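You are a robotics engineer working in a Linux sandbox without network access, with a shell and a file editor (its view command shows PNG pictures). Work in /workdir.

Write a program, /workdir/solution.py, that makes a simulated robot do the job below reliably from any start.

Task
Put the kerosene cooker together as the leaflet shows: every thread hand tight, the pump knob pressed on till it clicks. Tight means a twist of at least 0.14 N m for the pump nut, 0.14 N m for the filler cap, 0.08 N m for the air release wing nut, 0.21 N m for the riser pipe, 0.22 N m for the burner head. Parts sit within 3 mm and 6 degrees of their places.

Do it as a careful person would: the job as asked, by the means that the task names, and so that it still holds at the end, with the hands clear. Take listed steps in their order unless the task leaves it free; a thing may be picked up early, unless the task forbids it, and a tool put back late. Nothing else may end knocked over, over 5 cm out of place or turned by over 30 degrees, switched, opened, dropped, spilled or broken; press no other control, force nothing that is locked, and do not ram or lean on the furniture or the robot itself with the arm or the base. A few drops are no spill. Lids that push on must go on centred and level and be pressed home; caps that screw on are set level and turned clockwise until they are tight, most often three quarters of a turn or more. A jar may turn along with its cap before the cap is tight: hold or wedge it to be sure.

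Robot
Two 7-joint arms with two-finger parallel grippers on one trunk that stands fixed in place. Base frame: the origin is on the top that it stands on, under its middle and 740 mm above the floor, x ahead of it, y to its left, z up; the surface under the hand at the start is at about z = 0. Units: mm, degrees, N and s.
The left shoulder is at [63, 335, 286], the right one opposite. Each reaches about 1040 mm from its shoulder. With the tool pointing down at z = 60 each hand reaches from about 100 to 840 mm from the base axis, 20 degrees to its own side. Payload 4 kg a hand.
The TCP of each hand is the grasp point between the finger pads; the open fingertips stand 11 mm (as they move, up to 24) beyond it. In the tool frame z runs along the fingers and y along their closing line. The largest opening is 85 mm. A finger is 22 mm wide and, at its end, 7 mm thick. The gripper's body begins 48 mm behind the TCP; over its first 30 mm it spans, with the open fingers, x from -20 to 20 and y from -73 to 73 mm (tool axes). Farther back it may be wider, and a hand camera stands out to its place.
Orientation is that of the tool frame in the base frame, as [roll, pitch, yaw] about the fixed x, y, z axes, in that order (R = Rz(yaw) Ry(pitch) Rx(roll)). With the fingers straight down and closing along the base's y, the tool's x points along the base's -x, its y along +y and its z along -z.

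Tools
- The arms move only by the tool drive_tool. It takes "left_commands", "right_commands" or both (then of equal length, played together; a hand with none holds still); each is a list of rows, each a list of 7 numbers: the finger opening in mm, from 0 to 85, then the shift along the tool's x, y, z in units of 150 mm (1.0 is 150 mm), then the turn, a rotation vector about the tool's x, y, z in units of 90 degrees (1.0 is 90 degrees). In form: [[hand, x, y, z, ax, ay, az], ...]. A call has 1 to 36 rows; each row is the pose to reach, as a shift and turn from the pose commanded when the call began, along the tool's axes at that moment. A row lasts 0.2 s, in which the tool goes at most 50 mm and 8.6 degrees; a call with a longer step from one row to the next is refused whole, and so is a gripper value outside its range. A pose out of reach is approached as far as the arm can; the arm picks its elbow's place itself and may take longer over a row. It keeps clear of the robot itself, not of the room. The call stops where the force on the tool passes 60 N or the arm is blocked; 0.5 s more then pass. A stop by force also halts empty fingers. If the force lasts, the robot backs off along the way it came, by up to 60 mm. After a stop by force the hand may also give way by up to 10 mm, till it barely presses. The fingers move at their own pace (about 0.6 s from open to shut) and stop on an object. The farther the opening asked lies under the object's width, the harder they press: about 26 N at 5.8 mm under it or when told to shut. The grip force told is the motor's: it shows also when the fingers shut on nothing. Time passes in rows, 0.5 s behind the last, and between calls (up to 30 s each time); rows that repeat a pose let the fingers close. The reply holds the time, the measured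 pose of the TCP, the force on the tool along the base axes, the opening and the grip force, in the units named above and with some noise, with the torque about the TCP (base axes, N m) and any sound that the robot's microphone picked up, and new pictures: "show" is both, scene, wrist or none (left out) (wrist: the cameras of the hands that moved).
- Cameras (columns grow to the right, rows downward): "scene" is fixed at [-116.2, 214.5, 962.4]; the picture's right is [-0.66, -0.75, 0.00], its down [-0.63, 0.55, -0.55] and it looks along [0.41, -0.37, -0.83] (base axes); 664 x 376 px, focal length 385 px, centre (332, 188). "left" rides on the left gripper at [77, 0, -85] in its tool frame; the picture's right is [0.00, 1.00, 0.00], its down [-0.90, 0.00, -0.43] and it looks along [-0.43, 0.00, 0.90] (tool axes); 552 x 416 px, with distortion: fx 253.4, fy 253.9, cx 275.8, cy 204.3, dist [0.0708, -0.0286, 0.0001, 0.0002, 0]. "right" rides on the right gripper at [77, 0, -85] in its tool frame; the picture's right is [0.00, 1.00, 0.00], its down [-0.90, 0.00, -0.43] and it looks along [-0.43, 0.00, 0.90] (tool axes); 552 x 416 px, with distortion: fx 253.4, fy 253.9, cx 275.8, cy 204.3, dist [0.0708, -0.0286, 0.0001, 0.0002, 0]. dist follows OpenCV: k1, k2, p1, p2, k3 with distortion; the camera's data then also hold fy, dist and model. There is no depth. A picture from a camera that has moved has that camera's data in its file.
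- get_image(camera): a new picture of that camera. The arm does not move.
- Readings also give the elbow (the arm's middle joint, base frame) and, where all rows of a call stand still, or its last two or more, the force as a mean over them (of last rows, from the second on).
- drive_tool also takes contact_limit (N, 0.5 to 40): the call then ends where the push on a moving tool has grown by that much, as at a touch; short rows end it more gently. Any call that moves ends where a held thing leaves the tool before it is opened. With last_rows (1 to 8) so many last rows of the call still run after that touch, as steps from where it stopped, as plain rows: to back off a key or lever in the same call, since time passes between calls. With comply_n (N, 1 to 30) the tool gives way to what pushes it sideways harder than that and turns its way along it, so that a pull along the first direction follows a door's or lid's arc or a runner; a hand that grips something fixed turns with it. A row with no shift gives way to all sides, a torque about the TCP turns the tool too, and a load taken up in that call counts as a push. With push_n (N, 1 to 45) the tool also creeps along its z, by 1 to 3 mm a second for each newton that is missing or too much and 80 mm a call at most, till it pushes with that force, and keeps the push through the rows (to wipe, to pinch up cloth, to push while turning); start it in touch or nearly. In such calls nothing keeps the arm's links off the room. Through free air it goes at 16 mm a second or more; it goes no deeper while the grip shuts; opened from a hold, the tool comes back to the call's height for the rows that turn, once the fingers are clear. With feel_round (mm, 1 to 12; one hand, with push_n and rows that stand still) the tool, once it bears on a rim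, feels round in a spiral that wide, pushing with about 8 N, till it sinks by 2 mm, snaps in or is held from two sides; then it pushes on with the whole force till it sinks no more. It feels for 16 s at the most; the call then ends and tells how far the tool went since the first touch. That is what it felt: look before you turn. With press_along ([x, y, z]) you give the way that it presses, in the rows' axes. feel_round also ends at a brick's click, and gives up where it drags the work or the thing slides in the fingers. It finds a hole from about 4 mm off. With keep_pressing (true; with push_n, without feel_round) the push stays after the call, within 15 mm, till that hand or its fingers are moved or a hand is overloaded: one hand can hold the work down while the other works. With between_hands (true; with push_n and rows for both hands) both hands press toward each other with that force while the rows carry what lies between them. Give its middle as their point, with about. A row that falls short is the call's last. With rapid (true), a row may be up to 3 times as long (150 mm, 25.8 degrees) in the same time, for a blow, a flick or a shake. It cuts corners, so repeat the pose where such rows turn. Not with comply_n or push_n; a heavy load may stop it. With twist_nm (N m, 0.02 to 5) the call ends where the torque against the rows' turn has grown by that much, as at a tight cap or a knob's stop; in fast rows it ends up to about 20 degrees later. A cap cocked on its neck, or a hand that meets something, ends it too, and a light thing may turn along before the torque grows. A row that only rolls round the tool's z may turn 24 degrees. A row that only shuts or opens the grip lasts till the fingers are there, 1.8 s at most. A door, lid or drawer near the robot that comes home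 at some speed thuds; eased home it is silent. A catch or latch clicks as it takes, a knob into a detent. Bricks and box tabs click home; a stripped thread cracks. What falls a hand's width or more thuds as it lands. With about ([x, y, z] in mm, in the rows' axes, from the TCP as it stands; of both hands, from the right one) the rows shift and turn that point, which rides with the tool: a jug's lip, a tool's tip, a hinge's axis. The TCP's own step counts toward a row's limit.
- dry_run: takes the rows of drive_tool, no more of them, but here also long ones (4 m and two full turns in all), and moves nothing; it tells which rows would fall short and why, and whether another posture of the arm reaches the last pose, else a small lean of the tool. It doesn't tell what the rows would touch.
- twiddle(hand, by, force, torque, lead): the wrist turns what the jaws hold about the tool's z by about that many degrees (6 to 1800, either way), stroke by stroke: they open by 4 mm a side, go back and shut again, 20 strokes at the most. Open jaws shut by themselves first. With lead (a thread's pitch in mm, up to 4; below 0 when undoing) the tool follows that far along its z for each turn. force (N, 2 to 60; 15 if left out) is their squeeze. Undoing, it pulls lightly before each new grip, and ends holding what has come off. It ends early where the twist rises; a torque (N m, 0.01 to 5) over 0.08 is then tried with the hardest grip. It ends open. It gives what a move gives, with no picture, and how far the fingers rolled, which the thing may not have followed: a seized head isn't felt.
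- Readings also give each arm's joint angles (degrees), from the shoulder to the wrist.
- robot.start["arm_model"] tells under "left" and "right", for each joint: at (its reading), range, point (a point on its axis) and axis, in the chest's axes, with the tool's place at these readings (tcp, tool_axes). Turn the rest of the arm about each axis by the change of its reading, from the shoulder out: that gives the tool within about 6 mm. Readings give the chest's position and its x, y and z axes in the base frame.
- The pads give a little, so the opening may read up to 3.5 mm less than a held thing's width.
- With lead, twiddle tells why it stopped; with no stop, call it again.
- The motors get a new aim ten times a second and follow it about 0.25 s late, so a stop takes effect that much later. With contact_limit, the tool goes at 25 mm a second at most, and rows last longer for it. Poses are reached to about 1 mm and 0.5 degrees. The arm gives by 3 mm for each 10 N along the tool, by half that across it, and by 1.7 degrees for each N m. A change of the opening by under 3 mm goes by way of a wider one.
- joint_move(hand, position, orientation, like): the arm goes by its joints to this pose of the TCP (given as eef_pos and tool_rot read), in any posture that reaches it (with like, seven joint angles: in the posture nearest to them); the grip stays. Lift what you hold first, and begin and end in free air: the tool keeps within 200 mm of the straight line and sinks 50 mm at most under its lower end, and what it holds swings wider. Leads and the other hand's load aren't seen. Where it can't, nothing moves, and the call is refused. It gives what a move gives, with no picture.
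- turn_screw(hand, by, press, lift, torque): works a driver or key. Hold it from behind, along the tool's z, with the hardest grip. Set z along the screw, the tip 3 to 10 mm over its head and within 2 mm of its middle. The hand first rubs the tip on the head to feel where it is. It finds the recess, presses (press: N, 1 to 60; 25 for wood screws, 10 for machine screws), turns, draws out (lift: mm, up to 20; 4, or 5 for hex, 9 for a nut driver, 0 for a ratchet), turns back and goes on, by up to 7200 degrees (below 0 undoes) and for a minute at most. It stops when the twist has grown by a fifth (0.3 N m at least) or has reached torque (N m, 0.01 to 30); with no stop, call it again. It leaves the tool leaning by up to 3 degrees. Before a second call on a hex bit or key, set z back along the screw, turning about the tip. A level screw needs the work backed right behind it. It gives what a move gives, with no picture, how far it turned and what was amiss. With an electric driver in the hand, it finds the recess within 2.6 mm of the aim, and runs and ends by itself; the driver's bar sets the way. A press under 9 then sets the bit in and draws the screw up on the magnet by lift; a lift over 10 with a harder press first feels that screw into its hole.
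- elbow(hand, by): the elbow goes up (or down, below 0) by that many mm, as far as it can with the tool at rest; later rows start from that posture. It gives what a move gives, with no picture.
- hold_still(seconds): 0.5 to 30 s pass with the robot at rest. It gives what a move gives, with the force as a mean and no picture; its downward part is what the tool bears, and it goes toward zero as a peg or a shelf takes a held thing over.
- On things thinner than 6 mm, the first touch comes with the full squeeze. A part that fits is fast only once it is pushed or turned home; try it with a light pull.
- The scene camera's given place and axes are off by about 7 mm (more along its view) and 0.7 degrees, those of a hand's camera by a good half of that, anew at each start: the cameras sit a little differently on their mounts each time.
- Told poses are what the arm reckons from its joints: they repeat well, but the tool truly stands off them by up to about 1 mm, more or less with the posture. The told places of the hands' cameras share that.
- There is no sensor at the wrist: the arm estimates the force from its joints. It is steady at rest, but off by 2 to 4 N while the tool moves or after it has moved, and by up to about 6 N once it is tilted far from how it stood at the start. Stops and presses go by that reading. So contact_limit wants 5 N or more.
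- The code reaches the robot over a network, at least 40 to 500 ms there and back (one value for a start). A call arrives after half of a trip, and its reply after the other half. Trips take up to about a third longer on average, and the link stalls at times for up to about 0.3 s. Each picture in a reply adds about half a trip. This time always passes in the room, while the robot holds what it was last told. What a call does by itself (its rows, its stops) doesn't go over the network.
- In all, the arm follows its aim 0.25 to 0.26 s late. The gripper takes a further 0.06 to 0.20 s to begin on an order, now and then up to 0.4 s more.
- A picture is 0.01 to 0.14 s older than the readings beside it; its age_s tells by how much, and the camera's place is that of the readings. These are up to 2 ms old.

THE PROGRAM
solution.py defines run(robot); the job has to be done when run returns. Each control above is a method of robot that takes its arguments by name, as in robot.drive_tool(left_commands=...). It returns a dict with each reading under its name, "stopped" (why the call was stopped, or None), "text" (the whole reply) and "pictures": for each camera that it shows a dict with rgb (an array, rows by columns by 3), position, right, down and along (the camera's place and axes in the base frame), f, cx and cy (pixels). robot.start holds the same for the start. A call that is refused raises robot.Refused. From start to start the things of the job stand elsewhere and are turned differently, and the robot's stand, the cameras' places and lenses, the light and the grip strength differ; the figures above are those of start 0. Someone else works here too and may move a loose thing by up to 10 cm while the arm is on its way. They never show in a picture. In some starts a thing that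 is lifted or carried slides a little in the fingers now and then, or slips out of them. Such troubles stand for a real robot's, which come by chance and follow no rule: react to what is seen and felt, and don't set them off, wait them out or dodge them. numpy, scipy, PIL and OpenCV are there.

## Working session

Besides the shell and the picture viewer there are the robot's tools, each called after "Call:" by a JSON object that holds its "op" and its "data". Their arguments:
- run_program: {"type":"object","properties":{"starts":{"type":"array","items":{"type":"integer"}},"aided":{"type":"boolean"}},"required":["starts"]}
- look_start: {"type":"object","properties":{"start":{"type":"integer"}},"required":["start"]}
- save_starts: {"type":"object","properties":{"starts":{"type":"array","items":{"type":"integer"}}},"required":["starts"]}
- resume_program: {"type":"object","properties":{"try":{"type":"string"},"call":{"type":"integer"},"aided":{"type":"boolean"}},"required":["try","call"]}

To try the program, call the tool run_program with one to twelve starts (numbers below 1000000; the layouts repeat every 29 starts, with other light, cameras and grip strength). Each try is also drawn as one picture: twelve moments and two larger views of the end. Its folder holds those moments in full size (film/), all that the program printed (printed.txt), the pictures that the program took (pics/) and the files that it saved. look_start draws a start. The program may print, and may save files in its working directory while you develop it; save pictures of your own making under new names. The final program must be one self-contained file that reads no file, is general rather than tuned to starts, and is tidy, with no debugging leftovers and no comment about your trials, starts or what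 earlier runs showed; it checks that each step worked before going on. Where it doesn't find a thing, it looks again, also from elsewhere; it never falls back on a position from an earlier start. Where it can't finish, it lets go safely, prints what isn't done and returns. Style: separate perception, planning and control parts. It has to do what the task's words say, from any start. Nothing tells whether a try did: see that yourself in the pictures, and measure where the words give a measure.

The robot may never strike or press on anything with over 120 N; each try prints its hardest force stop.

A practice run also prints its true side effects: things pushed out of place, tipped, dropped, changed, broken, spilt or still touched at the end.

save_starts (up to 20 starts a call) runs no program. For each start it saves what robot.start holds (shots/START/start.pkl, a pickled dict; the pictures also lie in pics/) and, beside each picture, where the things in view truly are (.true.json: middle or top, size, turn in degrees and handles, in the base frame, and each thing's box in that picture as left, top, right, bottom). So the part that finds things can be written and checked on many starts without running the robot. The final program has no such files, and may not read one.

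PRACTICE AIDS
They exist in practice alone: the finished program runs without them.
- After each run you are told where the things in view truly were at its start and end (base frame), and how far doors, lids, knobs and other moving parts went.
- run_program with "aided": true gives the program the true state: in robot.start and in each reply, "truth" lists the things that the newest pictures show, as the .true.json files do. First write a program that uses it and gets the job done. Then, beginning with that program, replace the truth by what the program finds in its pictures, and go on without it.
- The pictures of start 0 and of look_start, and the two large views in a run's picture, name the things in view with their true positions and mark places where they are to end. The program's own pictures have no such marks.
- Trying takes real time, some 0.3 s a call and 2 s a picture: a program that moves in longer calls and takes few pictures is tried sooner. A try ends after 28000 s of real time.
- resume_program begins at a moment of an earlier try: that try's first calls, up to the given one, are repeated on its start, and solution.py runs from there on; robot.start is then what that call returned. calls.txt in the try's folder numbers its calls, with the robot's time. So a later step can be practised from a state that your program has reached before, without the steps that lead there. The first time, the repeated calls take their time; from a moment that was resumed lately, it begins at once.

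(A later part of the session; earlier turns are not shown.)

```bash
cd /workdir/src; cat e_find.py
```

```text
SURE, LIKELY, DOUBTFUL, MISSING = 0.52, 0.4, 0.25, 0.12     # grades of a thing's quality


def likeness(colours, colour):
    """How well colours fit one that glare may wash out or shade deepen, from 0 to 1."""
    tint = np.array(colour[:2])
    depth = np.clip(colours[..., :2] @ tint / (tint @ tint), 0.55, 1.35)
    off = np.linalg.norm(colours[..., :2] - depth[..., None] * tint, axis=-1) / (0.08 + 0.11 * np.linalg.norm(tint))
    return np.exp(-0.5 * off ** 2 - 0.5 * ((colours[..., 2] - colour[2]) / 0.65) ** 2)


class Chart:
    """Pictures laid out on the table around a point, as seen from above."""

    def __init__(self, views, middle, radius, step=3.0):
        self.views, self.step = views, step
        count = len(span(radius, step))
        self.cells = (lattice(span(radius, step), span(radius, step), [0]) + [*middle[:2], 0]).reshape(count, count, 3)

    def layers(self, height):
        """For each view: the rows and columns that it covers, their colours, and which of them it shows well."""
        for view in self.views:
            steep = np.linalg.norm(self.cells[..., :2] - view.eye[:2], axis=-1) < 1.25 * (view.eye[2] - height)
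            if steep.sum() > 100:
                window = ndimage.find_objects(steep.astype(int))[0]
                pixels = view.project(self.cells[window] + height * Z)
                yield window, sample(view.colour, pixels), steep[window] & view.shows(pixels)

    def blend(self, height, measure):
        """The mean of a measure over the views, in which the lower values count more: what one view hides, another shows."""
        total, weight = np.zeros((2, *self.cells.shape[:2]), np.float32)
        for window, colours, shown in self.layers(height):
            total[window] += shown * np.sqrt(measure(colours, shown))
            weight[window] += shown
        return (total / (weight + 0.15)) ** 2

    def oddness(self, colours, shown):
        """How much each cell differs from its surroundings."""
        filled = np.where(shown[..., None], colours, colours[tuple(ndimage.distance_transform_edt(~shown, return_indices=True)[1])])
        around = cv2.medianBlur(np.uint8(np.clip(filled * 80 + 128, 0, 255)), 2 * int(42 / self.step) + 1)
        off = (((colours - (around - 127.5) / 80) / (0.16, 0.16, 0.4)) ** 2).sum(-1)
        return off / (off + 1)

    def peaks(self, score, apart, least):
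        tops = np.argwhere((score == ndimage.maximum_filter(score, int(2 * apart / self.step))) & (score > least))
        return [(score[tuple(top)], self.cells[tuple(top)]) for top in tops]

    def outline_poses(self, kind, height, lying=np.eye(4), period=360, count=2):
        """The poses in which the outline of a large thing best covers its colour, and nothing else of that colour."""
        alike = self.blend(height, lambda colours, _: likeness(colours, kind.colour))
        half, found = int((kind.radius + 25) / self.step), []
        for spin in np.arange(0, period, 5):
            pose = turn(Z, spin) @ lying @ shift(*-kind.middle)
            inside = np.zeros((2 * half + 1,) * 2, np.uint8)
            inside[tuple(np.round(carry(pose, kind.points)[:, :2] / self.step).astype(int).T + half)] = 1
            inside = cv2.morphologyEx(inside, cv2.MORPH_CLOSE, disc(2))
            rim = cv2.dilate(inside, disc(int(18 / self.step))) - inside
            score = cv2.filter2D(alike, -1, np.float32(inside / inside.sum() - 0.7 * rim / rim.sum()), borderType=cv2.BORDER_CONSTANT)
            found += [(value, shift(*cell) @ pose) for value, cell in self.peaks(score, 60, 0.5 * score.max() + 0.01)]
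        poses = []
        for _, pose in sorted(found, key=lambda entry: -entry[0]):
            if all(flat_distance(carry(pose, kind.middle), carry(other, kind.middle)) > 60 for other in poses):
                poses.append(pose)
        return poses[:count]


def floor_under(points, scenery):
    """The height of the table, or of the board, under each point."""
    floor = np.zeros(len(points))
    for thing in scenery:
        if thing.kind is BOARD:
            floor[BOARD.solids[0].distance(carry(inverse(thing.pose), points) * [1, 1, 0] + Z) < 0] = BOARD.height
    return floor


def settled(kind, pose, scenery):
    """The pose raised or lowered until the thing touches the table or the board."""
    points = carry(pose, kind.points)
    return shift(z=(floor_under(points, scenery) - points[:, 2]).max()) @ pose


def blockers(view, kind, pose, scenery):
    """The bodies that may stand between a camera and a thing."""
    sight = beads([carry(pose, kind.middle), view.eye], 15)
    return [thing.body for thing in scenery if thing.kind not in (BOARD, STAND)
            and np.linalg.norm(sight - thing.middle, axis=1).min() < thing.kind.radius + kind.radius]


def best_views(views, kind, pose, scenery, count):
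    """The views that show most of a thing, favouring near ones and different directions."""
    points, worth = carry(pose, kind.hull[::max(1, len(kind.hull) // 24)]), {}
    for view in views:
        seen = view.shows(view.project(points)) & (carry(inverse(view.pose), points)[:, 2] > 30)
        if seen.mean() > 0.4:
            seen &= ~hidden(points, view.eye, blockers(view, kind, pose, scenery))
            worth[view] = seen.mean() ** 2 / np.linalg.norm(view.eye - points.mean(0))
    chosen = []
    while worth and len(chosen) < count:
        chosen.append(max(worth, key=worth.get))
        worth = {view: value * min(1.0, 0.6 + angle_between(view.eye - points.mean(0), chosen[-1].eye - points.mean(0)) / 60)
                 for view, value in worth.items() if view is not chosen[-1] and value > 0.3 * worth[chosen[-1]]}
    return chosen


def slide_to_edges(views, kind, pose, reach, scenery):
    """The pose shifted along the table to where its edges fit best, and how well they do."""
    pixel = max(np.linalg.norm(view.eye - pose[:3, 3]) / view.focal[0] for view in views)
    step = max(1.5 * pixel, reach / 14)
    trials = shifted(pose, lattice(span(reach, step), span(reach, step), [0]))
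    spacing = max(3.0, kind.radius / pixel / 8)
    sums, counts = zip(*(edge_match(view, kind.solids, pose, trials, blockers(view, kind, pose, scenery), spacing) for view in views))
    best = np.argmax(sum(sums))
    return trials[best], sum(sums)[best] / (sum(counts) + 10)


def colour_match(views, kind, pose, scenery):
    """The share of a thing's visible surface that has its colour."""
    every = max(1, len(kind.skin[0]) // 250)
    points, normals = carry(pose, kind.skin[0][::every]), kind.skin[1][::every] @ pose[:3, :3].T
    total = weight = 0.0
    for view in views:
        facing, pixels = (unit(view.eye - points) * normals).sum(1), view.project(points)
        rgb = sample(view.rgb, pixels)
        seen = (facing > 0.3) & view.shows(pixels) & (rgb.min(1) < 235)
        seen[seen] = ~hidden((points + 0.3 * normals)[seen], view.eye, [(kind.solids, pose), *blockers(view, kind, pose, scenery)])
        glaring = rgb[seen].max(1) > 245
        total += facing[seen] @ np.maximum(likeness(sample(view.colour, pixels[seen]), kind.colour), 0.35 * glaring)
        weight += facing[seen].sum()
    return (total + 1) / (weight + 4)


def refine(views, kind, pose, scenery, slack, sigmas=(2.5, 1.5, 1.0, 0.8), pivot=None):
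    """Fit a thing's pose to the pictures; `slack` gives its freedom along and about the base's axes."""
    centre = shift(*carry(pose, kind.middle if pivot is None else pivot))
    front = {view: blockers(view, kind, pose, scenery) for view in views}

    def moved(values):
        return centre @ nudge(values) @ inverse(centre) @ pose

    fit = fit_edges(lambda values: [(view, kind.solids, moved(values), front[view]) for view in views], np.zeros(6), slack, sigmas)
    return moved(fit.values), fit


def appraise(views, kind, pose, scenery, slack, **options):
    """The thing at its fitted pose; its quality joins what its edges and its colour say, and whether it could lie there."""
    pose, fit = refine(views, kind, pose, scenery, slack, **options)
    colour = min(1.0, 0.35 + 1.3 * colour_match(views, kind, pose, scenery))
    sunk = np.mean(floor_under(carry(pose, kind.hull), scenery) > carry(pose, kind.hull)[:, 2] + 5) if kind in SMALL_PARTS else 0
    return Thing(kind, pose, colour * fit.support * fit.count / (fit.count + 15) * (0.75 if sunk > 0.1 else 1), fit.count)


def board_edge(kind, spot, scenery):
    """The share of the ground around a part that is board, and the direction in which that lies."""
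    reach = np.linalg.norm(kind.hull[kind.hull[:, 2] < 1, :2], axis=1).max() + 8
    ring = np.array([bearing(side) for side in range(0, 360, 6)])
    raised = floor_under(spot + reach * ring, scenery) > 0
    return raised.mean(), unit(ring[raised].sum(0))


def level_poses(kind, spot, scenery):
    """The ways in which a part may stand at a spot, upright or upside down."""
    share, _ = board_edge(kind, spot, scenery)
    floors = [0.0] * bool(share < 1) + [BOARD.height] * bool(share > 0)
    if kind is WASHER and share > 0:
        floors.append(BOARD.height + STAND.height)
    spins = np.arange(0, kind.period, 20) if kind.period else [0]
    return [shift(*spot[:2], floor + kind.middle[2]) @ turn(Z, spin) @ turn(X, tilt) @ shift(*-kind.middle)
            for tilt in kind.rests if tilt in (0, 180) for spin in spins for floor in floors]


def odd_poses(kind, spot, scenery):
    """The ways in which a part may lie on its side at a spot, or lean on the board's edge."""
    ways = [turn(Z, spin) @ turn(X, tilt) for tilt in kind.rests if tilt not in (0, 180)
            for spin in np.linspace(0, 360, int(1.1 * kind.radius), endpoint=False)]
    share, uphill = board_edge(kind, spot, scenery)
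    if 0 < share < 0.65:
        ways += [turn(np.cross(uphill, Z), tilt) for tilt in (11, 18, 26)]
    return [settled(kind, shift(*spot[:2]) @ axes @ shift(*-kind.middle), scenery) for axes in ways]


def identify(views, kind, spot, scenery, level):
    """The best account of a small part near a spot, standing level or not; None if there is none."""
    views = best_views(views, kind, settled(kind, shift(*spot[:2]), scenery), scenery, 4)
    poses = (level_poses if level else odd_poses)(kind, spot * [1, 1, 0], scenery) if views else []
    reach = 14 + kind.radius * (0.45 if level else 0.1)
    trials = sorted((slide_to_edges(views, kind, pose, reach, scenery) for pose in poses), key=lambda trial: -trial[1])
    slack = [3, 3, 0.3, 0.01, 0.01, 12] if level else [3, 3, 1.5, 6, 6, 12]
    return likeliest(appraise(views, kind, pose, scenery, slack) for pose, match in trials[:3] if match > max(0.1, 0.75 * trials[0][1]))


def likeliest(things):
    return max(filter(None, things), key=lambda thing: thing.evidence, default=None)


def find_large(views, chart, kind, scenery):
    """The likeliest pose of a large thing that stands level on the table, or None."""
    height, spins = {TANK: (55, span(180, 6)), BOARD: (8, span(6, 2)), RACK: (38, span(6, 2)), PAN_SUPPORT: (4, span(45, 5))}[kind]
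    things = []
    for pose in chart.outline_poses(kind, height, period=90 if kind is TANK else kind.period):
        pose = shift(z=-pose[2, 3]) @ pose
        seen = best_views(views, kind, pose, scenery, 5)
        if seen:
            pose = max((slide_to_edges(seen[:3], kind, pose @ turn(Z, spin), 18, scenery) for spin in spins), key=lambda trial: trial[1])[0]
            things.append(appraise(seen, kind, pose, scenery, [4, 4, 0.01, 0.01, 0.01, 3], sigmas=(3, 2, 1.5, 1, 0.8)))
    return max(things, key=lambda thing: thing.quality, default=None)


def standing_rod(views, kind, foot, scenery):
    """The account of a rod that stands in a hole, or None."""
    pose = shift(*foot)
    views = best_views(views, kind, pose, scenery, 4)
    if not views:
        return None
    leans = np.array([pose @ turn([*lean, 0]) for lean in lattice(span(5, 0.5), span(5, 0.5))])
    match = sum(edge_match(view, kind.solids, pose, leans, blockers(view, kind, pose, scenery), 4)[0] for view in views)
    best = np.argmax(match * (1 - 0.03 * np.array([tilt_of(lean) for lean in leans])))
    return appraise(views, kind, leans[best], scenery, [1.5, 1.5, 0.3, 1, 1, 0.01], pivot=(0, 0, 0))


def find_rods(views, rack, scenery):
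    """What stands in each hole of the rod holder; where the pictures don't show that, a leg may."""
    rods = []
    for foot in carry(rack.pose, RACK_HOLES):
        rod = likeliest(standing_rod(views, kind, foot, scenery) for kind in RODS)
        if rod and rod.quality > DOUBTFUL:
            rods.append(rod)
        elif not rod or rod.quality > MISSING or rod.edges < 60:
            rods.append(Thing(LEG, shift(*foot), 0.0))
    return rods


def find_lying_rod(views, chart, kind, scenery):
    """The likeliest pose of a rod that lies on the table, or None."""
    trials = []
    for pose in chart.outline_poses(kind, 6, turn(X, kind.rests[0]), 360, 4):
        middle = shift(*carry(pose, kind.middle))
        seen = best_views(views, kind, settled(kind, pose, scenery), scenery, 4)
        turned = [settled(kind, middle @ turn(Z, end + spin) @ inverse(middle) @ pose, scenery) for end in (0, 180) for spin in span(6, 1.5)]
        if seen:
            trials.append((seen, max((slide_to_edges(seen, kind, pose, 15, scenery) for pose in turned), key=lambda trial: trial[1])[0]))
    return likeliest(appraise(seen, kind, pose, scenery, [3, 3, 1.5, 2, 2, 3]) for seen, pose in trials)


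def find_small(views, chart, kinds, scenery, is_open):
    """Match small parts to the places where something of their colour stands out from the table or the board."""
    def blurred(height, measure, size):
        return cv2.GaussianBlur(chart.blend(height, measure), (0, 0), size / chart.step)

    odd, untried = {height: blurred(height, chart.oddness, 7) for height in (10, 24)}, {}
    for kind in kinds:
        alike = {height: blurred(height, lambda colours, _: likeness(colours, kind.colour), 5) for height in odd}
        peaks = chart.peaks(np.maximum(*(odd[height] * alike[height] for height in odd)), 20, 0.03)
        spots = [cell for _, cell in sorted(peaks, key=lambda peak: -peak[0]) if is_open(cell)]
        untried[kind] = {True: spots, False: spots}
    found, offers = [], []
    for level, count, least in ((True, 7, SURE), (False, 5, SURE), (True, 20, LIKELY), (False, 8, DOUBTFUL)):
        for kind in kinds:
            if all(thing.kind is not kind for thing in found):
                free = [spot for spot in untried[kind][level]
                        if all(flat_distance(spot, thing.middle) > 0.6 * thing.kind.radius + 8 for thing in found)]
                offers += [identify(views, kind, spot, scenery, level) for spot in free[:count]]
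                untried[kind][level] = free[count:]
        for offer in sorted(filter(None, offers), key=lambda thing: -thing.quality):
            if offer.quality > least and not any(offer.kind is thing.kind or overlap(offer, thing) for thing in found):
                found.append(offer)
    return found


def overlap(a, b):
    """Whether two small things are too near each other for both to be real."""
    return flat_distance(a.middle, b.middle) < 0.5 * (a.kind.radius + b.kind.radius)


def stand_under(thing, scenery):
    """The little stand that a washer lies on, if it does."""
    boards = [board for board in scenery if board.kind is BOARD and thing.kind is WASHER and thing.pose[2, 3] > BOARD.height + 4]
    return [Thing(STAND, pose_of((*thing.middle[:2], BOARD.height), board.pose[:3, :3])) for board in boards]


def find_again(views, thing, scenery):
    """The account that near views give of a part at the place where it is thought to be, or None."""
    kind, pose = thing.kind, thing.pose
    if kind in RODS and tilt_of(pose) < 30:
        return standing_rod(views, kind, pose[:3, 3], scenery)
    level = kind is PAN_SUPPORT or min(tilt_of(pose), 180 - tilt_of(pose)) < 1
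    slack = [3, 3, 0.3, 0.01, 0.01, 5] if level else [3, 3, 1.5, 4, 4, 5]
    same, rival = appraise(views, kind, slide_to_edges(views, kind, pose, 10, scenery)[0], scenery, slack), None
    if kind in SMALL_PARTS:
        rival = identify(views, kind, thing.middle, scenery, True)
        if not level or likeliest([same, rival]).quality < SURE + 0.1 or 0 < board_edge(kind, thing.middle, scenery)[0] < 1:
            rival = likeliest([rival, identify(views, kind, thing.middle, scenery, False)])
    return rival if rival and rival.evidence > same.evidence * (1.12 if thing.quality > SURE else 1) else same


def find_in_hand(view, kind, held, scenery):
    """The account of a part between the pads, in the tool's frame: as it was, slid downward, or turned."""
    def appraised(trials, slack):
        pose = trials[np.argmax(edge_match(view, kind.solids, view.tool @ held, view.tool @ trials, (), 3)[0])]
        fit = fit_edges(lambda v: [(view, kind.solids, view.tool @ nudge(v) @ pose, front)], np.zeros(6), slack, (2, 1.2, 0.8, 0.8), swell=0.3)
        return Thing(kind, nudge(fit.values) @ pose, fit.support, fit.count)

    front, down = blockers(view, kind, view.tool @ held, scenery), unit(-view.tool[2, :3] * [1, 0, 1])
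    lean, pitch = 0.15 if kind.radius > 38 else 0.01, min(2.5, 100 / kind.radius)
    pivots = lattice(span(6, 1), np.arange(-8, 17), span(8 * pitch, pitch))
    steady = appraised(held[None], [0.3, 0.3, 0.3, lean, lean, 0.01])
    slid = appraised(shifted(held, np.outer(np.arange(-3, 16, 0.5), down)), [0.2, 0.3, 0.8, lean, lean, 0.01])
    turned = appraised(np.array([shift(x, 0, z) @ turn(Y, angle) @ held for x, z, angle in pivots]), [1, 0.3, 1, lean, 1, 0.01])
    chance = 1 / math.sqrt(steady.edges + 1)
    handicaps = {steady: 0.02 if kind is LEG else 0, slid: 0 if kind is LEG else 0.5 * chance, turned: 0.2 if kind in RODS else 1.2 * chance}
    return max(handicaps, key=lambda thing: thing.quality - handicaps[thing])


def find_cooker(view, tank, parts, others):
    """The account of the tank, near its last pose; `parts` are on it, each as (kind, pose on the tank)."""
    def moved(start, values):
        return start @ shift(*values[:3]) @ turn(Z, values[3])

    def appraised(start):
        def scene(values):
            bodies = [(kind.solids, moved(start, values) @ place) for kind, place in [(TANK, np.eye(4)), *parts]]
            return [(view, *body, others + bodies[:k] + bodies[k + 1:]) for k, body in enumerate(bodies)]

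        fit = fit_edges(scene, np.zeros(4), [2, 2, 0.2, 1.5], spacing=3.5)
        return Thing(TANK, moved(start, fit.values), fit.support, fit.count)

    tank = shift(z=-tank[2, 3]) @ tank
    found = appraised(tank)
    for reach, turns in ((14, span(12, 2)), (110, span(45, 5))):
        if found.quality < LIKELY:
            spots = lattice(span(reach - 14, 28), span(reach - 14, 28), [0])
            trials = [slide_to_edges([view], TANK, shift(*spot) @ tank @ turn(Z, spin), 14, []) for spot in spots for spin in turns]
            found = max(found, appraised(max(trials, key=lambda trial: trial[1])[0]), key=lambda thing: thing.quality)
    return found


def find_on_cooker(view, kind, seat, scenery):
    """The account of a part that should be on its seat, where it may stand too high or be turned."""
    front, lifts = blockers(view, kind, seat, scenery), lattice([0], [0], np.arange(17.0))
    turned = [seat @ turn(Z, spin) for spin in (span(90, 10) if kind.period == 180 else [0])]
    matches = [edge_match(view, kind.solids, pose, shifted(pose, lifts), front, 3) for pose in turned]
    matches = np.array([sums / (count + 10) for sums, count in matches])
    spin, lift = np.unravel_index(np.argmax(matches), matches.shape)
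    home, high = (appraise([view], kind, pose, scenery, [0.7, 0.7, 1, 1, 1, 4], pivot=(0, 0, 0))
                  for pose in (turned[np.argmax(matches[:, :2].max(1))], shift(z=lift) @ turned[spin]))
    return high if high.quality > 1.15 * home.quality + 0.03 else home
```

```bash
cd /workdir/src; cat f_kin.py g_room.py i_route.py j_survey.py
```

```text
class Linkage:
    """The kinematics of one arm: a shoulder, an elbow and a wrist, with the elbow kept on top."""

    MARGINS = np.array([5, 5, 5, 5, 8, 4, 8])

    def __init__(self, model, chest):
        points, axes = np.array(model["point"]) + chest, unit(model["axis"])
        tool = pose_of(np.array(model["tcp"]) + chest, Rotation.from_matrix(np.array(model["tool_axes"]).T).as_matrix())
        self.shoulder = np.array([*points[0, :2], points[1, 2]])
        self.foot = self.shoulder * [1, 1, 0]
        self.upper, self.fore = np.linalg.norm(points[3] - points[1]), np.linalg.norm(points[5] - points[3])
        self.hand = np.linalg.norm(tool[:3, 3] - points[5])
        self.low, self.high = np.array(model["range"]).T + np.outer([1, -1], self.MARGINS)
        self.signs, reached = np.zeros(7), np.eye(4)
        for k, (axis, angle) in enumerate(zip(axes, model["at"])):
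            own = Y if k % 2 else Z
            self.signs[k] = np.sign(axis @ reached[:3, :3] @ own)
            reached = reached @ turn(own, self.signs[k] * angle)
        self.flange = reached[:3, :3].T @ tool[:3, :3]

    def solve(self, pose):
        """The joint angles for a pose of the tool, or None."""
        reach = pose[:3, 3] - self.hand * pose[:3, 2] - self.shoulder
        span, out = np.linalg.norm(reach), math.hypot(reach[0], reach[1])
        bend = (span ** 2 - self.upper ** 2 - self.fore ** 2) / (2 * self.upper * self.fore)
        if abs(bend) > 0.97 or out < 90:
            return None
        bend, swing = math.acos(bend), math.atan2(reach[1], reach[0])
        lean = math.atan2(out, reach[2]) - math.atan2(self.fore * math.sin(bend), self.upper + self.fore * math.cos(bend))
        (c, s), (cp, sp) = (math.cos(swing), math.sin(swing)), (math.cos(lean + bend), math.sin(lean + bend))
        rest = np.array([[c * cp, s * cp, -sp], [-s, c, 0], [c * sp, s * sp, cp]]) @ pose[:3, :3] @ self.flange.T
        side = 1 if rest[0, 2] > -0.3 * abs(rest[1, 2]) else -1
        joints = self.signs * np.degrees([
            swing, lean, 0, bend, math.atan2(side * rest[1, 2], side * rest[0, 2]),
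            side * math.acos(np.clip(rest[2, 2], -1, 1)), math.atan2(side * rest[2, 1], -side * rest[2, 0])])
        return joints if (joints >= self.low).all() and (joints <= self.high).all() else None

    def bones(self, joints):
        """The shoulder, elbow and wrist, and the pose of the tool."""
        reached, points = pose_of(self.shoulder), []
        for k, (angle, length) in enumerate(zip(self.signs * joints, (0, self.upper, 0, self.fore, 0, self.hand, 0))):
            reached = reached @ turn(Y if k % 2 else Z, angle) @ shift(z=length)
            points.append(reached[:3, 3])
        return np.array(points[0:5:2]), reached @ pose_of(axes=self.flange)


class Room:
    """What stands in the hands' way: the things that are known, and the space that no picture shows to be free."""

    CELL, CORNER, SHAPE = 10.0, np.array([-500.0, -1250.0]), (165, 250)
    TALL, UNSEEN = 275.0, 700.0     # the heights to allow for on the table and beyond it

    def __init__(self, feet):
        self.cells = self.CORNER + self.CELL * lattice(*map(np.arange, self.SHAPE))
        self.ceiling = np.full(len(self.cells), self.UNSEEN)
        self.sightings = np.zeros(len(self.cells), int)
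        self.feet = np.array([*feet, (0, 0, 0)])
        self.explain(self.feet, 90)
        self.things = []
        self.refresh()

    def carve(self, view):
        """Wherever a line of sight reaches the bare table, the space above that line is free."""
        near = np.flatnonzero(np.linalg.norm(self.cells - view.eye[:2], axis=1) < 750)
        for level in (250, 200, 150, 100, 60, 30, 15, 0):
            if level < view.eye[2] - 60:
                free = near[sample(view.bare, view.project(np.c_[self.cells[near], np.full(len(near), level)])) > 250]
                self.ceiling[free] = np.minimum(self.ceiling[free], level)
                self.sightings[free] += level == 0
        under_hand = np.linalg.norm(self.cells - view.tool[:2, 3], axis=1) < 135
        self.ceiling[under_hand] = np.minimum(self.ceiling[under_hand], self.TALL)

    def explain(self, points, margin):
        """Take whatever hides the table near these points to be something known."""
        self.ceiling[cKDTree(points[:, :2]).query(self.cells, distance_upper_bound=margin)[0] < margin] = 0

    def add(self, *things):
        for thing in things:
            self.things.append(thing)
            if thing.quality > LIKELY or thing.kind not in SMALL_PARTS:
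                self.explain(thing.points, 22)
        self.refresh()

    def remove(self, *things):
        self.things = [thing for thing in self.things if thing not in things]
        self.refresh()

    def apart_from(self, thing):
        return [other for other in self.things if other is not thing]

    def refresh(self, without=None):
        """Gather the obstacles anew, leaving out the thing that is being handled."""
        self.cloud = np.concatenate([[(0, 0, -100)], *(thing.points for thing in self.apart_from(without))])
        self.cloud = self.cloud[np.abs(self.cloud[:, 2]) > 2]
        self.tree = cKDTree(self.cloud)
        self.inland = np.full(len(self.cells), -1.0)    # how far each cell lies inside the outline of the table
        table = ndimage.binary_opening((self.sightings > 1).reshape(self.SHAPE), iterations=2).ravel()
        if table.any():
            sides = ConvexHull(self.cells[table]).equations
            self.inland = -(self.cells @ sides[:, :2].T + sides[:, 2]).max(1)
        heights = np.minimum(self.ceiling, np.where(self.inland > 10, self.TALL, self.UNSEEN))
        self.heights = ndimage.maximum_filter(ndimage.minimum_filter(heights.reshape(self.SHAPE), 2), 3).ravel()

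    def index(self, points):
        index = np.round((np.asarray(points)[..., :2] - self.CORNER) / self.CELL).astype(int)
        return np.ravel_multi_index(tuple(index.T), self.SHAPE, mode="clip")

    def trespass(self, points):
        """How many of the points lie in space that isn't known to be free."""
        return int((points[:, 2] < self.heights[self.index(points)]).sum())

    def gaps(self, points, most):
        """How far each point is from the known things and the table."""
        return np.minimum(self.tree.query(points, distance_upper_bound=most)[0], np.clip(points[:, 2], 0, most))

    def clearance(self, tool, width):
        """The gap between the hand and the nearest known thing, up to 20 mm."""
        local = carry(inverse(tool), self.cloud)
        local = local[(np.abs(local[:, :2]) < 120).all(1) & (local[:, 2] < 45)]
        return min([20.0] + [plate.distance(local).min() for plate in hand_solids(width) if len(local)])

    def height_around(self, point, radius):
        return self.cloud[np.linalg.norm(self.cloud[:, :2] - point[:2], axis=1) < radius, 2].max(initial=0)

    def open_ground(self):
        """A test of whether a part not yet known might lie at a spot."""
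        tall = ndimage.binary_dilation(ndimage.binary_opening(self.heights.reshape(self.SHAPE) >= 150, np.ones((9, 9)))).ravel()
        taken = cKDTree(np.concatenate([self.feet, *(thing.points for thing in self.things if thing.kind not in (BOARD, STAND)
                                                     and thing.quality > LIKELY - 0.1 * (thing.kind not in SMALL_PARTS))])[:, :2])
        return lambda spot: (self.inland[self.index(spot)] > -15 and not tall[self.index(spot)] and taken.query(spot[:2])[0] > 5
                             and cdist([spot], self.feet).min() > 58)

    def elbow_room(self):
        """How far each cell is from anything on the table, from the board's edge and from the table's."""
        floor = floor_under(np.c_[self.cells, np.zeros(len(self.cells))], self.things).reshape(self.SHAPE)
        taken = (self.heights > 0) | (self.inland < 30) | (ndimage.morphological_gradient(floor, 2) > 0).ravel()
        taken[self.index(self.cloud[self.cloud[:, 2] > BOARD.height + 1])] = True
        taken |= cdist(self.cells, self.feet[:, :2]).min(1) < 90
        return self.CELL * ndimage.distance_transform_edt(~taken.reshape(self.SHAPE)).ravel()


CRUISE = 335.0                  # height of the tool's centre on its way from place to place
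ROW_TURN, ROW_ROLL = 8.0, 23.0  # how far the tool may turn in a row, and how far if it only rolls
MAST = np.concatenate([beads([(0, 0, 0), (0, 0, 110)]) + 30 * bearing(60 * k) for k in range(6)] + [beads([(0, 0, 110), (-190, 0, 900)])])


def skeleton(linkage, joints):
    """Points along the middle of an arm, from its foot to its palm, and the pose of its tool."""
    bones, tool = linkage.bones(joints)
    return beads([linkage.foot, *bones, carry(tool, (0, 0, -60))]), tool


def robot_gap(linkage, joints, width, others):
    """How much room an arm has to spare toward its own foot, the camera mast and the other arm's points."""
    line, tool = skeleton(linkage, joints)
    hand = carry(tool, hand_points(width))
    return min(cdist(hand, line[:22]).min() - 58, cdist(hand, MAST).min() - 45, cdist(line[12:], MAST).min() - 90,
               cdist(hand, others).min() - 62, cdist(line, others).min() - 132)


@dataclass(eq=False)
class Posture:
    joints: np.ndarray
    pose: np.ndarray


def posture(linkage, pose):
    joints = linkage.solve(pose)
    return None if joints is None else Posture(joints, pose)


def raised(linkage, pose, most):
    """The posture straight above a pose, as high as the arm gets up to `most`; None if that is no height at all."""
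    return next(filter(None, (posture(linkage, shift(z=rise) @ pose) for rise in np.arange(most, 15, -15))), None)


def waypoints(linkage, end, cruise):
    """Sets of postures that lead from one end of a route up to cruising height and to a comfortable distance."""
    above = raised(linkage, end.pose, cruise - end.pose[2, 3])
    out = (end.pose[:3, 3] - linkage.foot) * [1, 1, 0]
    easy = linkage.solve(hand_down(linkage.foot + unit(out) * np.clip(np.linalg.norm(out), 300, 480) + cruise * Z, heading(out)))
    if easy is not None:
        easy[6] = end.joints[6]
        easy = Posture(easy, linkage.bones(easy)[1])
    return [via for via in ([], [above], [easy], [above, easy]) if all(via)]


@dataclass
class Route:
    postures: list
    blocked: bool       # by something known or by the robot itself
    trespass: float     # into space that isn't known to be free


def plan_route(room, linkage, start, goal, width, load, others):
    """The best way between two postures; `load` holds the points of what the hand carries, in the tool's frame."""
    moving = np.concatenate([hand_points(width), load])
    cruise = CRUISE + max(0.0, moving[:, 2].max() - 60)

    def troubles(joints):
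        line, tool = skeleton(linkage, joints)
        points = np.concatenate([carry(tool, moving), line[30:-12] - 50 * Z])
        gaps, spare = room.gaps(points, 30), robot_gap(linkage, joints, width, others)
        return np.array([((1 - gaps / 30) ** 2).sum() + max(0.0, 1 - spare / 20), room.trespass(points), max(12 - gaps.min(), -spare, 0)])

    @lru_cache(maxsize=None)
    def leg_troubles(a, b):
        way = np.abs(b.joints - a.joints)
        steps = np.linspace(a.joints, b.joints, 3 + int(way[:6].max() / 2.5 + way[6] / 12))[1:-1]
        found = np.array([troubles(joints) for joints in steps])
        found[:, 2] = found[:, 2] > unavoidable + 3 * (unavoidable > 0)
        return found.sum(0)

    unavoidable = max(troubles(start.joints)[2], troubles(goal.joints)[2])
    best, least = None, math.inf
    for route in sorted(([start, *out, *back[::-1], goal] for out in waypoints(linkage, start, cruise)
                         for back in waypoints(linkage, goal, cruise)), key=len):
        if 0.3 * len(route) < least:
            crowding, trespass, blocked = sum(leg_troubles(a, b) for a, b in itertools.pairwise(route))
            total = 0.3 * len(route) + crowding + 0.3 * trespass + 1000 * blocked
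            if total < least:
                postures = [step for a, b in itertools.pairwise(route) for step in gentle_steps(linkage, a, b)]
                best, least = Route(postures, blocked > 0, trespass), total
    return best


def gentle_steps(linkage, a, b):
    """Split a move of the joints until the tool stays near the straight line in each piece."""
    path = np.array([linkage.bones(joints)[1][:3, 3] for joints in np.linspace(a.joints, b.joints, 9)])
    strays = np.linalg.norm(path - np.linspace(path[0], path[-1], 9), axis=1).max() > 140
    if strays or path[:, 2].min() < path[[0, -1], 2].min() - 30:
        middle = Posture((a.joints + b.joints) / 2, linkage.bones((a.joints + b.joints) / 2)[1])
        return gentle_steps(linkage, a, middle) + gentle_steps(linkage, middle, b)
    return [b]




def straight_line(start, end, pace):
    """Poses of the tool a row apart, from just after one pose to another."""
    change = inverse(start) @ end
    way, twist = change[:3, 3], rotation_vector(change)
    rolls_only = np.abs([*way, *twist[:2]]).max() < 1e-6
    count = max(1, math.ceil(np.linalg.norm(way) / pace), math.ceil(np.linalg.norm(twist) / (ROW_ROLL if rolls_only else ROW_TURN)))
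    return [start @ shift(*way * k / count) @ turn(twist, k / count) for k in range(1, count + 1)]


def arc(frame, grip, start, end, gently=False):
    """Poses of the tool a row apart, as a part in its grip turns about the z of a frame between two angles."""
    rolls_only = np.abs(grip[:2, 2:]).max() < 1e-6 and not gently
    count = math.ceil(abs(end - start) / (ROW_ROLL if rolls_only else ROW_TURN))
    return [frame @ turn(Z, angle) @ grip for angle in np.linspace(start, end, count + 1)]


def nearest_on_way(poses, pose):
    """The pose on the straight way through some poses that is nearest to another."""
    way = [poses[0], *(step for a, b in itertools.pairwise(poses) for step in straight_line(a, b, 0.1))]
    return min(way, key=lambda step: np.linalg.norm((step - pose)[:3, 3]))
class Coverage:
    """Chooses where to take the next picture of the table from."""

    def __init__(self, room, cameras, views):
        """`cameras` pairs the linkage of each arm with any view that it took with open fingers."""
        self.room, self.picked = room, np.flatnonzero((np.indices(room.SHAPE) % 3 == 0).all(0))
        self.points = np.c_[room.cells[self.picked], np.zeros(len(self.picked))]
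        self.counts = sum((self.covered(view) for view in views), np.zeros(len(self.picked)))
        self.stands, self.last_used = [], None
        for linkage, view in cameras:
            trial = copy.copy(view)
            for out, side, roll in itertools.product((290, 380, 470, 560), span(110, 14), (0, -80, 80, -150, 150)):
                trial.tool = hand_down(linkage.foot + out * bearing(side) + (CRUISE - 20) * Z, side + roll)
                if linkage.solve(trial.tool) is not None:
                    self.stands.append((linkage, trial.tool, self.covered(trial)))

    def covered(self, view):
        steep = np.linalg.norm(self.points[:, :2] - view.eye[:2], axis=1) < 0.95 * view.eye[2]
        return steep & view.shows(view.project(self.points))

    def add(self, view, linkage):
        self.counts, self.last_used = self.counts + self.covered(view), linkage
        self.stands = [stand for stand in self.stands if np.abs(stand[1] - view.tool).max() > 1.5 or
                       angle_between(stand[1][:3, 0], view.tool[:3, 0]) > 5]

    def ranked(self, middle, radius, thorough):
        """The stands that add enough to what is known around a point, the best first, each as (linkage, pose).

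        Bare table needs to be seen only once, unless the search is thorough."""
        near = np.linalg.norm(self.points[:, :2] - middle[:2], axis=1) < radius
        inland = self.room.inland[self.picked]
        cluttered = thorough | (ndimage.maximum_filter(self.room.ceiling.reshape(self.room.SHAPE), 3).ravel()[self.picked] > 0)
        worth = near * np.where(self.counts == 0, inland > -120, cluttered * (inland > 0) * (self.counts < 4) * 2 / (1 + self.counts))
        gains = [worth @ covered * (1.5 if linkage is self.last_used else 1) for linkage, _, covered in self.stands]
        return [self.stands[k][:2] for k in np.argsort(gains)[::-1] if gains[k] > 20]
```

```bash
cd /workdir/src; cat k_grasp.py l_arm.py
```

```text
LEANS = (0, *(side * lean for lean in (8, 16, 25, 35, 42, 50, 58, 75, 90, 122, 130, 138, 145, 165) for side in (-1, 1)), 180)
PICK_GAP, SEAT_GAP = 15.0, 7.0      # by how much the open fingers clear a part, on the table and on the cooker
STAND_OFFS = (120, 95, 70)          # how far from a part the hand stops to look at it
HOVER = 25.0                        # how far above its entry a part stops to be lined up


@dataclass(frozen=True, eq=False)
class Grip:
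    hold: Hold
    pose: np.ndarray    # of the tool, in the part's frame
    merit: float        # the share of the hold that the pads cover well


@lru_cache(maxsize=None)
def grips(hold, lean):
    """The ways to close on a hold with the tool leaning from the part's axis by some degrees, the best first."""
    axes = turn(Y, lean) @ turn(X, 180)
    across, along = axes[:3, 0], axes[:3, 2]
    if abs(lean) < 60:
        ends = lattice(span(14, 2), [0], hold.floor + 11 * abs(across[2]) + np.arange(hold.high - hold.floor))
    else:
        ends = lattice(span(14, 1), [0], np.arange(hold.low - 6, hold.high + 6))
        ends = ends[ends[:, 0] * np.sign(along[0]) + 11 * abs(across[0]) < hold.width / 2 + 0.5]
    band = np.linspace(hold.low, hold.high, 13)[:, None] * Z - ends[:, None]
    sideways, depth = band @ across, -band @ along
    cover = np.clip((11 - np.abs(sideways)) / 5, 0, 1) * np.clip(depth / 2.5, 0, 1) * (depth < 36)
    merits = cover.mean(1) - 0.01 * np.abs(sideways.mean(1)) - 0.001 * depth.mean(1)
    frame = turn(Z, hold.frame[0]) @ shift(hold.frame[1])
    return [Grip(hold, frame @ shift(*ends[k] - fingertip(hold.width) * along) @ axes, merits[k])
            for k in np.argsort(-merits) if merits[k] > hold.least]


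def turning_width(kind, hold):
    """How far apart the fingers must be to turn around a part."""
    return hold.width if hold.is_round else 2 * kind.hull[:, 0].max()


def squared_up(pose):
    """The same pose of a round part, turned about its axis so that its y is level."""
    up = pose[2, :3]
    return pose @ turn(Z, heading(up)) if math.hypot(up[0], up[1]) > 0.01 else pose


def turned_like(kind, pose, like):
    """The same pose of a part, turned about its axis to be as near as it can to another."""
    spin = heading(pose[:3, :3].T @ like[:3, 0])
    return pose @ turn(Z, spin - wrapped(spin, kind.period) if kind.period else spin)


@dataclass
class Plan:
    """How an arm takes a part and where it brings it: to its seat, or to a spot on the table for a better grip."""
    cost: float
    linkage: Linkage
    grip: Grip
    part: np.ndarray            # the pose of the part, turned about its axis as the grip needs it
    spot: np.ndarray = None     # its pose on the table, if it doesn't go to its seat


class Planner:
    """Finds grips that fit both where a part lies and where it goes."""

    def __init__(self, room, linkages):
        self.room, self.linkages = room, linkages

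    def stand_off(self, linkage, tool):
        return next(filter(None, (posture(linkage, tool @ shift(z=-back)) for back in STAND_OFFS)), None)

    def lift_needed(self, kind, part):
        """How far a part has to rise to clear what stands around it."""
        return max(60, self.room.height_around(part[:3, 3], kind.radius + 100) + 25 - carry(part, kind.hull)[:, 2].min())

    def stance(self, linkage, kind, part, grip, gap):
        """What speaks against a hand holding a part at a pose, coming or leaving; infinite if it can't."""
        room, tool, width = self.room, part @ grip.pose, min(85.0, grip.hold.width + gap)
        hand, here = carry(tool, hand_points(width)), posture(linkage, tool)
        back = here and self.stand_off(linkage, tool)
        if not back or hand[:, 2].min() < 0.5 or hand[hand_points(width)[:, 2] < -20, 2].min() < 8:
            return math.inf
        other = next(other for other in self.linkages if other is not linkage)
        spare = min(robot_gap(linkage, end.joints, width, beads([other.foot, other.shoulder + 60 * Z])) for end in (here, back))
        clear = math.inf
        for pose, opening in ((tool, width), (tool, grip.hold.width), (tool @ shift(z=-50), width)):
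            clear = min(clear, room.clearance(pose, opening)) if min(clear, spare) > 0.5 else 0
        if clear <= 0.5:
            return math.inf
        needed = self.lift_needed(kind, part)
        top = raised(linkage, tool, needed)
        short = needed - (top.pose[2, 3] - tool[2, 3] if top else 0)
        return (3 / (1 + clear) + max(0.0, 1 - spare / 25) + 0.1 * room.trespass(np.concatenate([hand, carry(back.pose, hand_points(width))]))
                + short / 25 + (STAND_OFFS[0] - np.linalg.norm((back.pose - tool)[:3, 3])) / 50
                + abs(here.joints[6]) / 300 + 0.2 * (abs(here.joints[5]) < 15))

    def picks(self, linkage, thing, hold, lean):
        """For each grip of that lean that can take the part: the cost, and the part's pose as the grip needs it."""
        kind, ways, best = thing.kind, grips(hold, lean), {}
        tips = np.array([carry(grip.pose, np.concatenate([pad.corners for pad in pads(hold.width)])) for grip in ways]).reshape(-1, 3)
        for spin in np.arange(0, 360, kind.period or 15) if ways else ():
            part = (thing.pose if kind.period else squared_up(thing.pose)) @ turn(Z, spin)
            points = carry(part, tips)
            fits = (points[:, 2] - floor_under(points, self.room.things)).reshape(len(ways), -1).min(1) > 0.9
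            if fits.any():
                grip = ways[np.argmax(fits)]
                cost = self.stance(linkage, kind, part, grip, PICK_GAP) + 3 * (1 - grip.merit)
                cost += abs((part @ grip.pose)[2, 1]) + max(0.0, tilt_of(part @ grip.pose @ turn(X, 180)) - 35) / 20
                if cost < best.get(grip, (math.inf,))[0]:
                    best[grip] = cost, part
        return best

    def seating(self, linkage, grip, step, tank):
        """The cost of seating a part, its turn about its axis as it goes on, and the sweep of a screwing stroke."""
        kind, pitch = step.kind, 10 if step.thread else step.kind.period or 15
        seat = tank @ step.place @ shift(z=1 if step.thread else 2.5)
        gap = SEAT_GAP + (turning_width(kind, grip.hold) - grip.hold.width if step.thread else 0)
        spins = np.arange(0, 360, pitch)
        costs = np.array([self.stance(linkage, kind, seat @ turn(Z, spin), grip, gap) for spin in spins])
        hover = tank @ shift(*step.at, step.entry + HOVER + 5)
        starts = np.array([0 if posture(linkage, hover @ turn(Z, spin) @ grip.pose) else math.inf for spin in spins])
        if not step.thread:
            return (costs + starts).min(), spins[np.argmin(costs + starts)], 0
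        best = math.inf, 0, 0
        for sweep in range(40, 241, pitch) if grip.hold.is_round else (kind.period,):
            worst = np.max([np.roll(costs, k) for k in range(sweep // pitch + 1)], axis=0) + starts + 100 / sweep
            best = min(best, (worst.min(), spins[np.argmin(worst)], sweep))
        return best

    def spots(self, linkage, thing, finishers):
        """Open places on the table that this arm reaches with ease, and so does one that can seat the part."""
        cells = self.room.cells
        awkward = [np.maximum(0, np.abs(np.linalg.norm(cells - arm.foot[:2], axis=1) - 440) - 130) for arm in (linkage, *finishers)]
        room = self.room.elbow_room()
        worth = np.minimum(room, 80 + thing.kind.radius) - awkward[0] - np.min(awkward[1:], axis=0) - 0.02 * cdist(cells, [thing.middle[:2]])[:, 0]
        worth += 0.4 * np.minimum(0, cdist(cells, self.room.feet[:, :2]).min(1) - 280)
        worth[room < thing.kind.radius + 8] = -math.inf
        for _ in range(3):
            if worth.max() > -120:
                spot = cells[np.argmax(worth)]
                worth[np.linalg.norm(cells - spot, axis=1) < 90] = -math.inf
                yield spot

    def staging(self, linkage, grip, thing, tilts, spots):
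        """The cost of setting a part down at one of some tilts, and its pose there."""
        kind, best = thing.kind, (math.inf, None)
        for tilt in tilts:
            lying = turn(grip.pose[:3, 1], tilt)
            slant = tilt_of(lying @ grip.pose @ turn(X, 180))
            for (rank, spot), spin in itertools.product(enumerate(spots), range(0, 360, 30)) if slant < 60 else ():
                axes = turn(Z, spin) @ lying
                cost = abs(tilt) / 30 + 0.2 * rank + max(0.0, slant - 35) / 20 + 2 * abs(axes[:2, 2] @ unit(spot - linkage.foot[:2]))
                if cost < best[0]:
                    part = settled(kind, shift(*spot) @ axes @ shift(*-kind.middle), self.room.things)
                    best = min(best, (cost + self.stance(linkage, kind, part, grip, SEAT_GAP), part), key=lambda entry: entry[0])
        return best

    def choose(self, thing, step, tank, most_tilt, last_used):
        """The best plan for a part, or None; it may be set down on the way at any tilt up to `most_tilt`."""
        self.room.refresh(without=thing)
        kind = thing.kind
        seating = lru_cache(maxsize=None)(lambda linkage, grip: self.seating(linkage, grip, step, tank)[0])
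        tilts = sorted({side * rest for rest in kind.rests for side in (1, -1) if rest <= most_tilt})

        @lru_cache(maxsize=None)
        def spots(linkage):
            able = ([arm for arm in self.linkages if seating(arm, grip) < math.inf] for lean in LEANS[:7] for grip in grips(kind.holds[0], lean)[:1])
            return list(self.spots(linkage, thing, next(filter(None, able), self.linkages)))

        best = Plan(math.inf, None, None, None)
        for lean, hold, linkage in itertools.product(LEANS, kind.holds, self.linkages):
            direct = abs(lean) / (2.5 if step.thread else 4 if 0 in tilts else 12) + 0.5 * (linkage is not last_used)
            if abs(lean) > (90 if kind in RODS else 60) or step.thread and hold is not kind.holds[0] or kind in SMALL_PARTS and 1 < tilt_of(thing.pose) < 45:
                direct = math.inf
            staged = 5 + abs(lean) / 40 if tilts else math.inf
            if min(direct, staged) + 0.6 < best.cost and abs(abs(lean) - tilt_of(thing.pose)) < 62:
                for grip, (cost, part) in self.picks(linkage, thing, hold, lean).items():
                    if cost + direct < best.cost:
                        best = min(best, Plan(cost + direct + seating(linkage, grip), linkage, grip, part), key=lambda plan: plan.cost)
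                    if cost + staged < best.cost:
                        extra, spot = self.staging(linkage, grip, thing, tilts, spots(linkage))
                        best = min(best, Plan(cost + staged + extra, linkage, grip, part, spot), key=lambda plan: plan.cost)
        self.room.refresh()
        return best if best.cost < math.inf else None


# =============================================================================
# Control: the arms
# =============================================================================

class Setback(Exception):
    """Something didn't work out as planned; `spot` tells where a part was lost, if one was."""

    def __init__(self, message, spot=None):
        super().__init__(message)
        self.spot = spot


class Impasse(Exception):
    """The job can't be finished."""


@dataclass
class Load:
    """A part in a hand."""
    kind: Kind
    grip: Grip          # as it was planned
    held: np.ndarray    # its pose in the tool's frame, as it was last seen
    origin: np.ndarray  # where it was taken from


class Arm:
    """One arm with its hand and camera; `aim` is the pose that the tool was last told to take."""

    def __init__(self, robot, side):
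        self.robot, self.side, self.load, self.sounds = robot, side, None, []
        self.linkage = Linkage(robot.start["arm_model"][side], np.array(robot.start["chest position"]))
        self.note(robot.start)
        self.aim, self.opening = self.pose, min(85.0, self.width)
        self.told_mount = inverse(self.pose) @ camera_pose(robot.start["pictures"][side])
        self.lens = Lens(self.told_mount)

    def note(self, reply):
        read = {key[len(self.side) + 1:]: value for key, value in reply.items() if key.startswith(self.side)}
        self.pose = pose_of(read["eef_pos"], Rotation.from_euler("xyz", read["tool_rot"], degrees=True).as_matrix())
        self.joints, self.width, self.squeeze = np.array(read["joint angles"]), read["width"], read["gripper_force"]
        self.twist = read["wrist_torque"][2]
        self.fell_short = any("out of reach" in key for key in read)
        self.sounds.append(str(reply.get("heard", "")))

    def call(self, control, **arguments):
        try:
            reply = getattr(self.robot, control)(**arguments)
        except self.robot.Refused as refusal:
            raise Setback(f"the {self.side} arm refused a move ({refusal})") from None
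        before = self.pose[:3, 3]
        self.note(reply)
        if self.load and not self.holds(self.load.grip.hold):
            self.aim, self.load, way = self.pose, None, self.pose[:3, 3] - before
            raise Setback("it slipped out of the fingers", self.pose[:3, 3] - min(200, np.linalg.norm(way)) * unit(way))
        return reply

    def holds(self, hold):
        return self.width > hold.width - min(3.5, 0.45 * hold.width)

    @property
    def outline(self):
        return skeleton(self.linkage, self.joints)[0]

    @property
    def cargo(self):
        """Points of the part in the hand, in the tool's frame."""
        if not self.load:
            return np.zeros((0, 3))
        return carry(self.load.held, self.load.kind.points[::1 + len(self.load.kind.points) // 200])

    def drive(self, poses, opening=None, **options):
        """Lead the tool through the poses, a row each, and then set the fingers; tell whether it was stopped."""
        rows = [(self.opening, pose) for pose in poses]
        if opening is not None:
            rows.append((float(np.clip(opening, 0, 85)), poses[-1] if poses else self.aim))
        for first in range(0, len(rows), 36):
            openings, goals = zip(*rows[first:first + 36])
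            steps = [inverse(self.aim) @ goal for goal in goals]
            commands = np.c_[openings, [step[:3, 3] / 150 for step in steps], unwrapped(map(rotation_vector, steps)) / 90]
            self.reply = self.call("drive_tool", **{self.side + "_commands": commands.round(6).tolist()}, **options)
            stopped = self.reply["stopped"]
            if stopped or "push_n" in options:
                self.aim = nearest_on_way([self.aim, *goals], self.pose) if "row's line" in str(stopped) else self.pose
                return True
            self.aim, self.opening = goals[-1], openings[-1]
            if self.fell_short and np.linalg.norm((self.pose - self.aim)[:3, 3]) > 3:
                self.aim = self.pose
                raise Setback(f"the {self.side} arm fell short of its aim")
        return False

    def glide(self, pose, pace=35):
        """Go to a pose along a straight line, at most `pace` millimetres a row."""
        if self.drive(straight_line(self.aim, pose, pace)):
            raise Setback(f"the {self.side} hand met something")

    def probe(self, pose, force, pace=2):
        """Go slowly toward a pose until the hand meets a force; tell whether it did."""
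        return self.drive(straight_line(self.aim, pose, pace), contact_limit=force)

    def feel_round(self):
        """Rub a held part in a spiral on what it bears on, until it sinks in."""
        self.drive([self.aim] * 2, push_n=8, feel_round=4, press_along=(-self.aim[2, :3]).tolist())

    def swing(self, goal):
        """Go to a posture by the joints."""
        angles = Rotation.from_matrix(goal.pose[:3, :3]).as_euler("xyz", degrees=True)
        stopped = self.call("joint_move", hand=self.side, position=goal.pose[:3, 3].tolist(),
                            orientation=angles.tolist(), like=goal.joints.tolist())["stopped"]
        self.aim = self.pose if stopped else goal.pose
        if stopped:
            raise Setback(f"the {self.side} arm was stopped on its way")

    def follow(self, route):
        for goal in route.postures:
            change = np.abs(goal.joints - self.joints)
            plumb = flat_distance(goal.pose[:3, 3], self.aim[:3, 3]) < 10 and np.abs(goal.pose - self.aim)[:3, :3].max() < 0.1
            if plumb or change[:6].max() < 15 and change[6] < 40:
                self.glide(goal.pose)
            else:
                self.swing(goal)

    def grip(self, opening):
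        self.drive([], opening)

    def lift_elbow(self):
        """Rolling the hand to and fro lets the elbow sag sideways."""
        if abs(self.joints[2]) > 30:
            self.call("elbow", hand=self.side, by=120)

    def look(self):
        """Take a picture, in free air."""
        self.drive([self.aim], show="wrist")
        picture = self.reply["pictures"][self.side]
        self.aim = pose_of(self.pose[:3, 3], camera_pose(picture)[:3, :3] @ self.told_mount[:3, :3].T)
        return View(picture, self.lens, self.aim, self.width)
```

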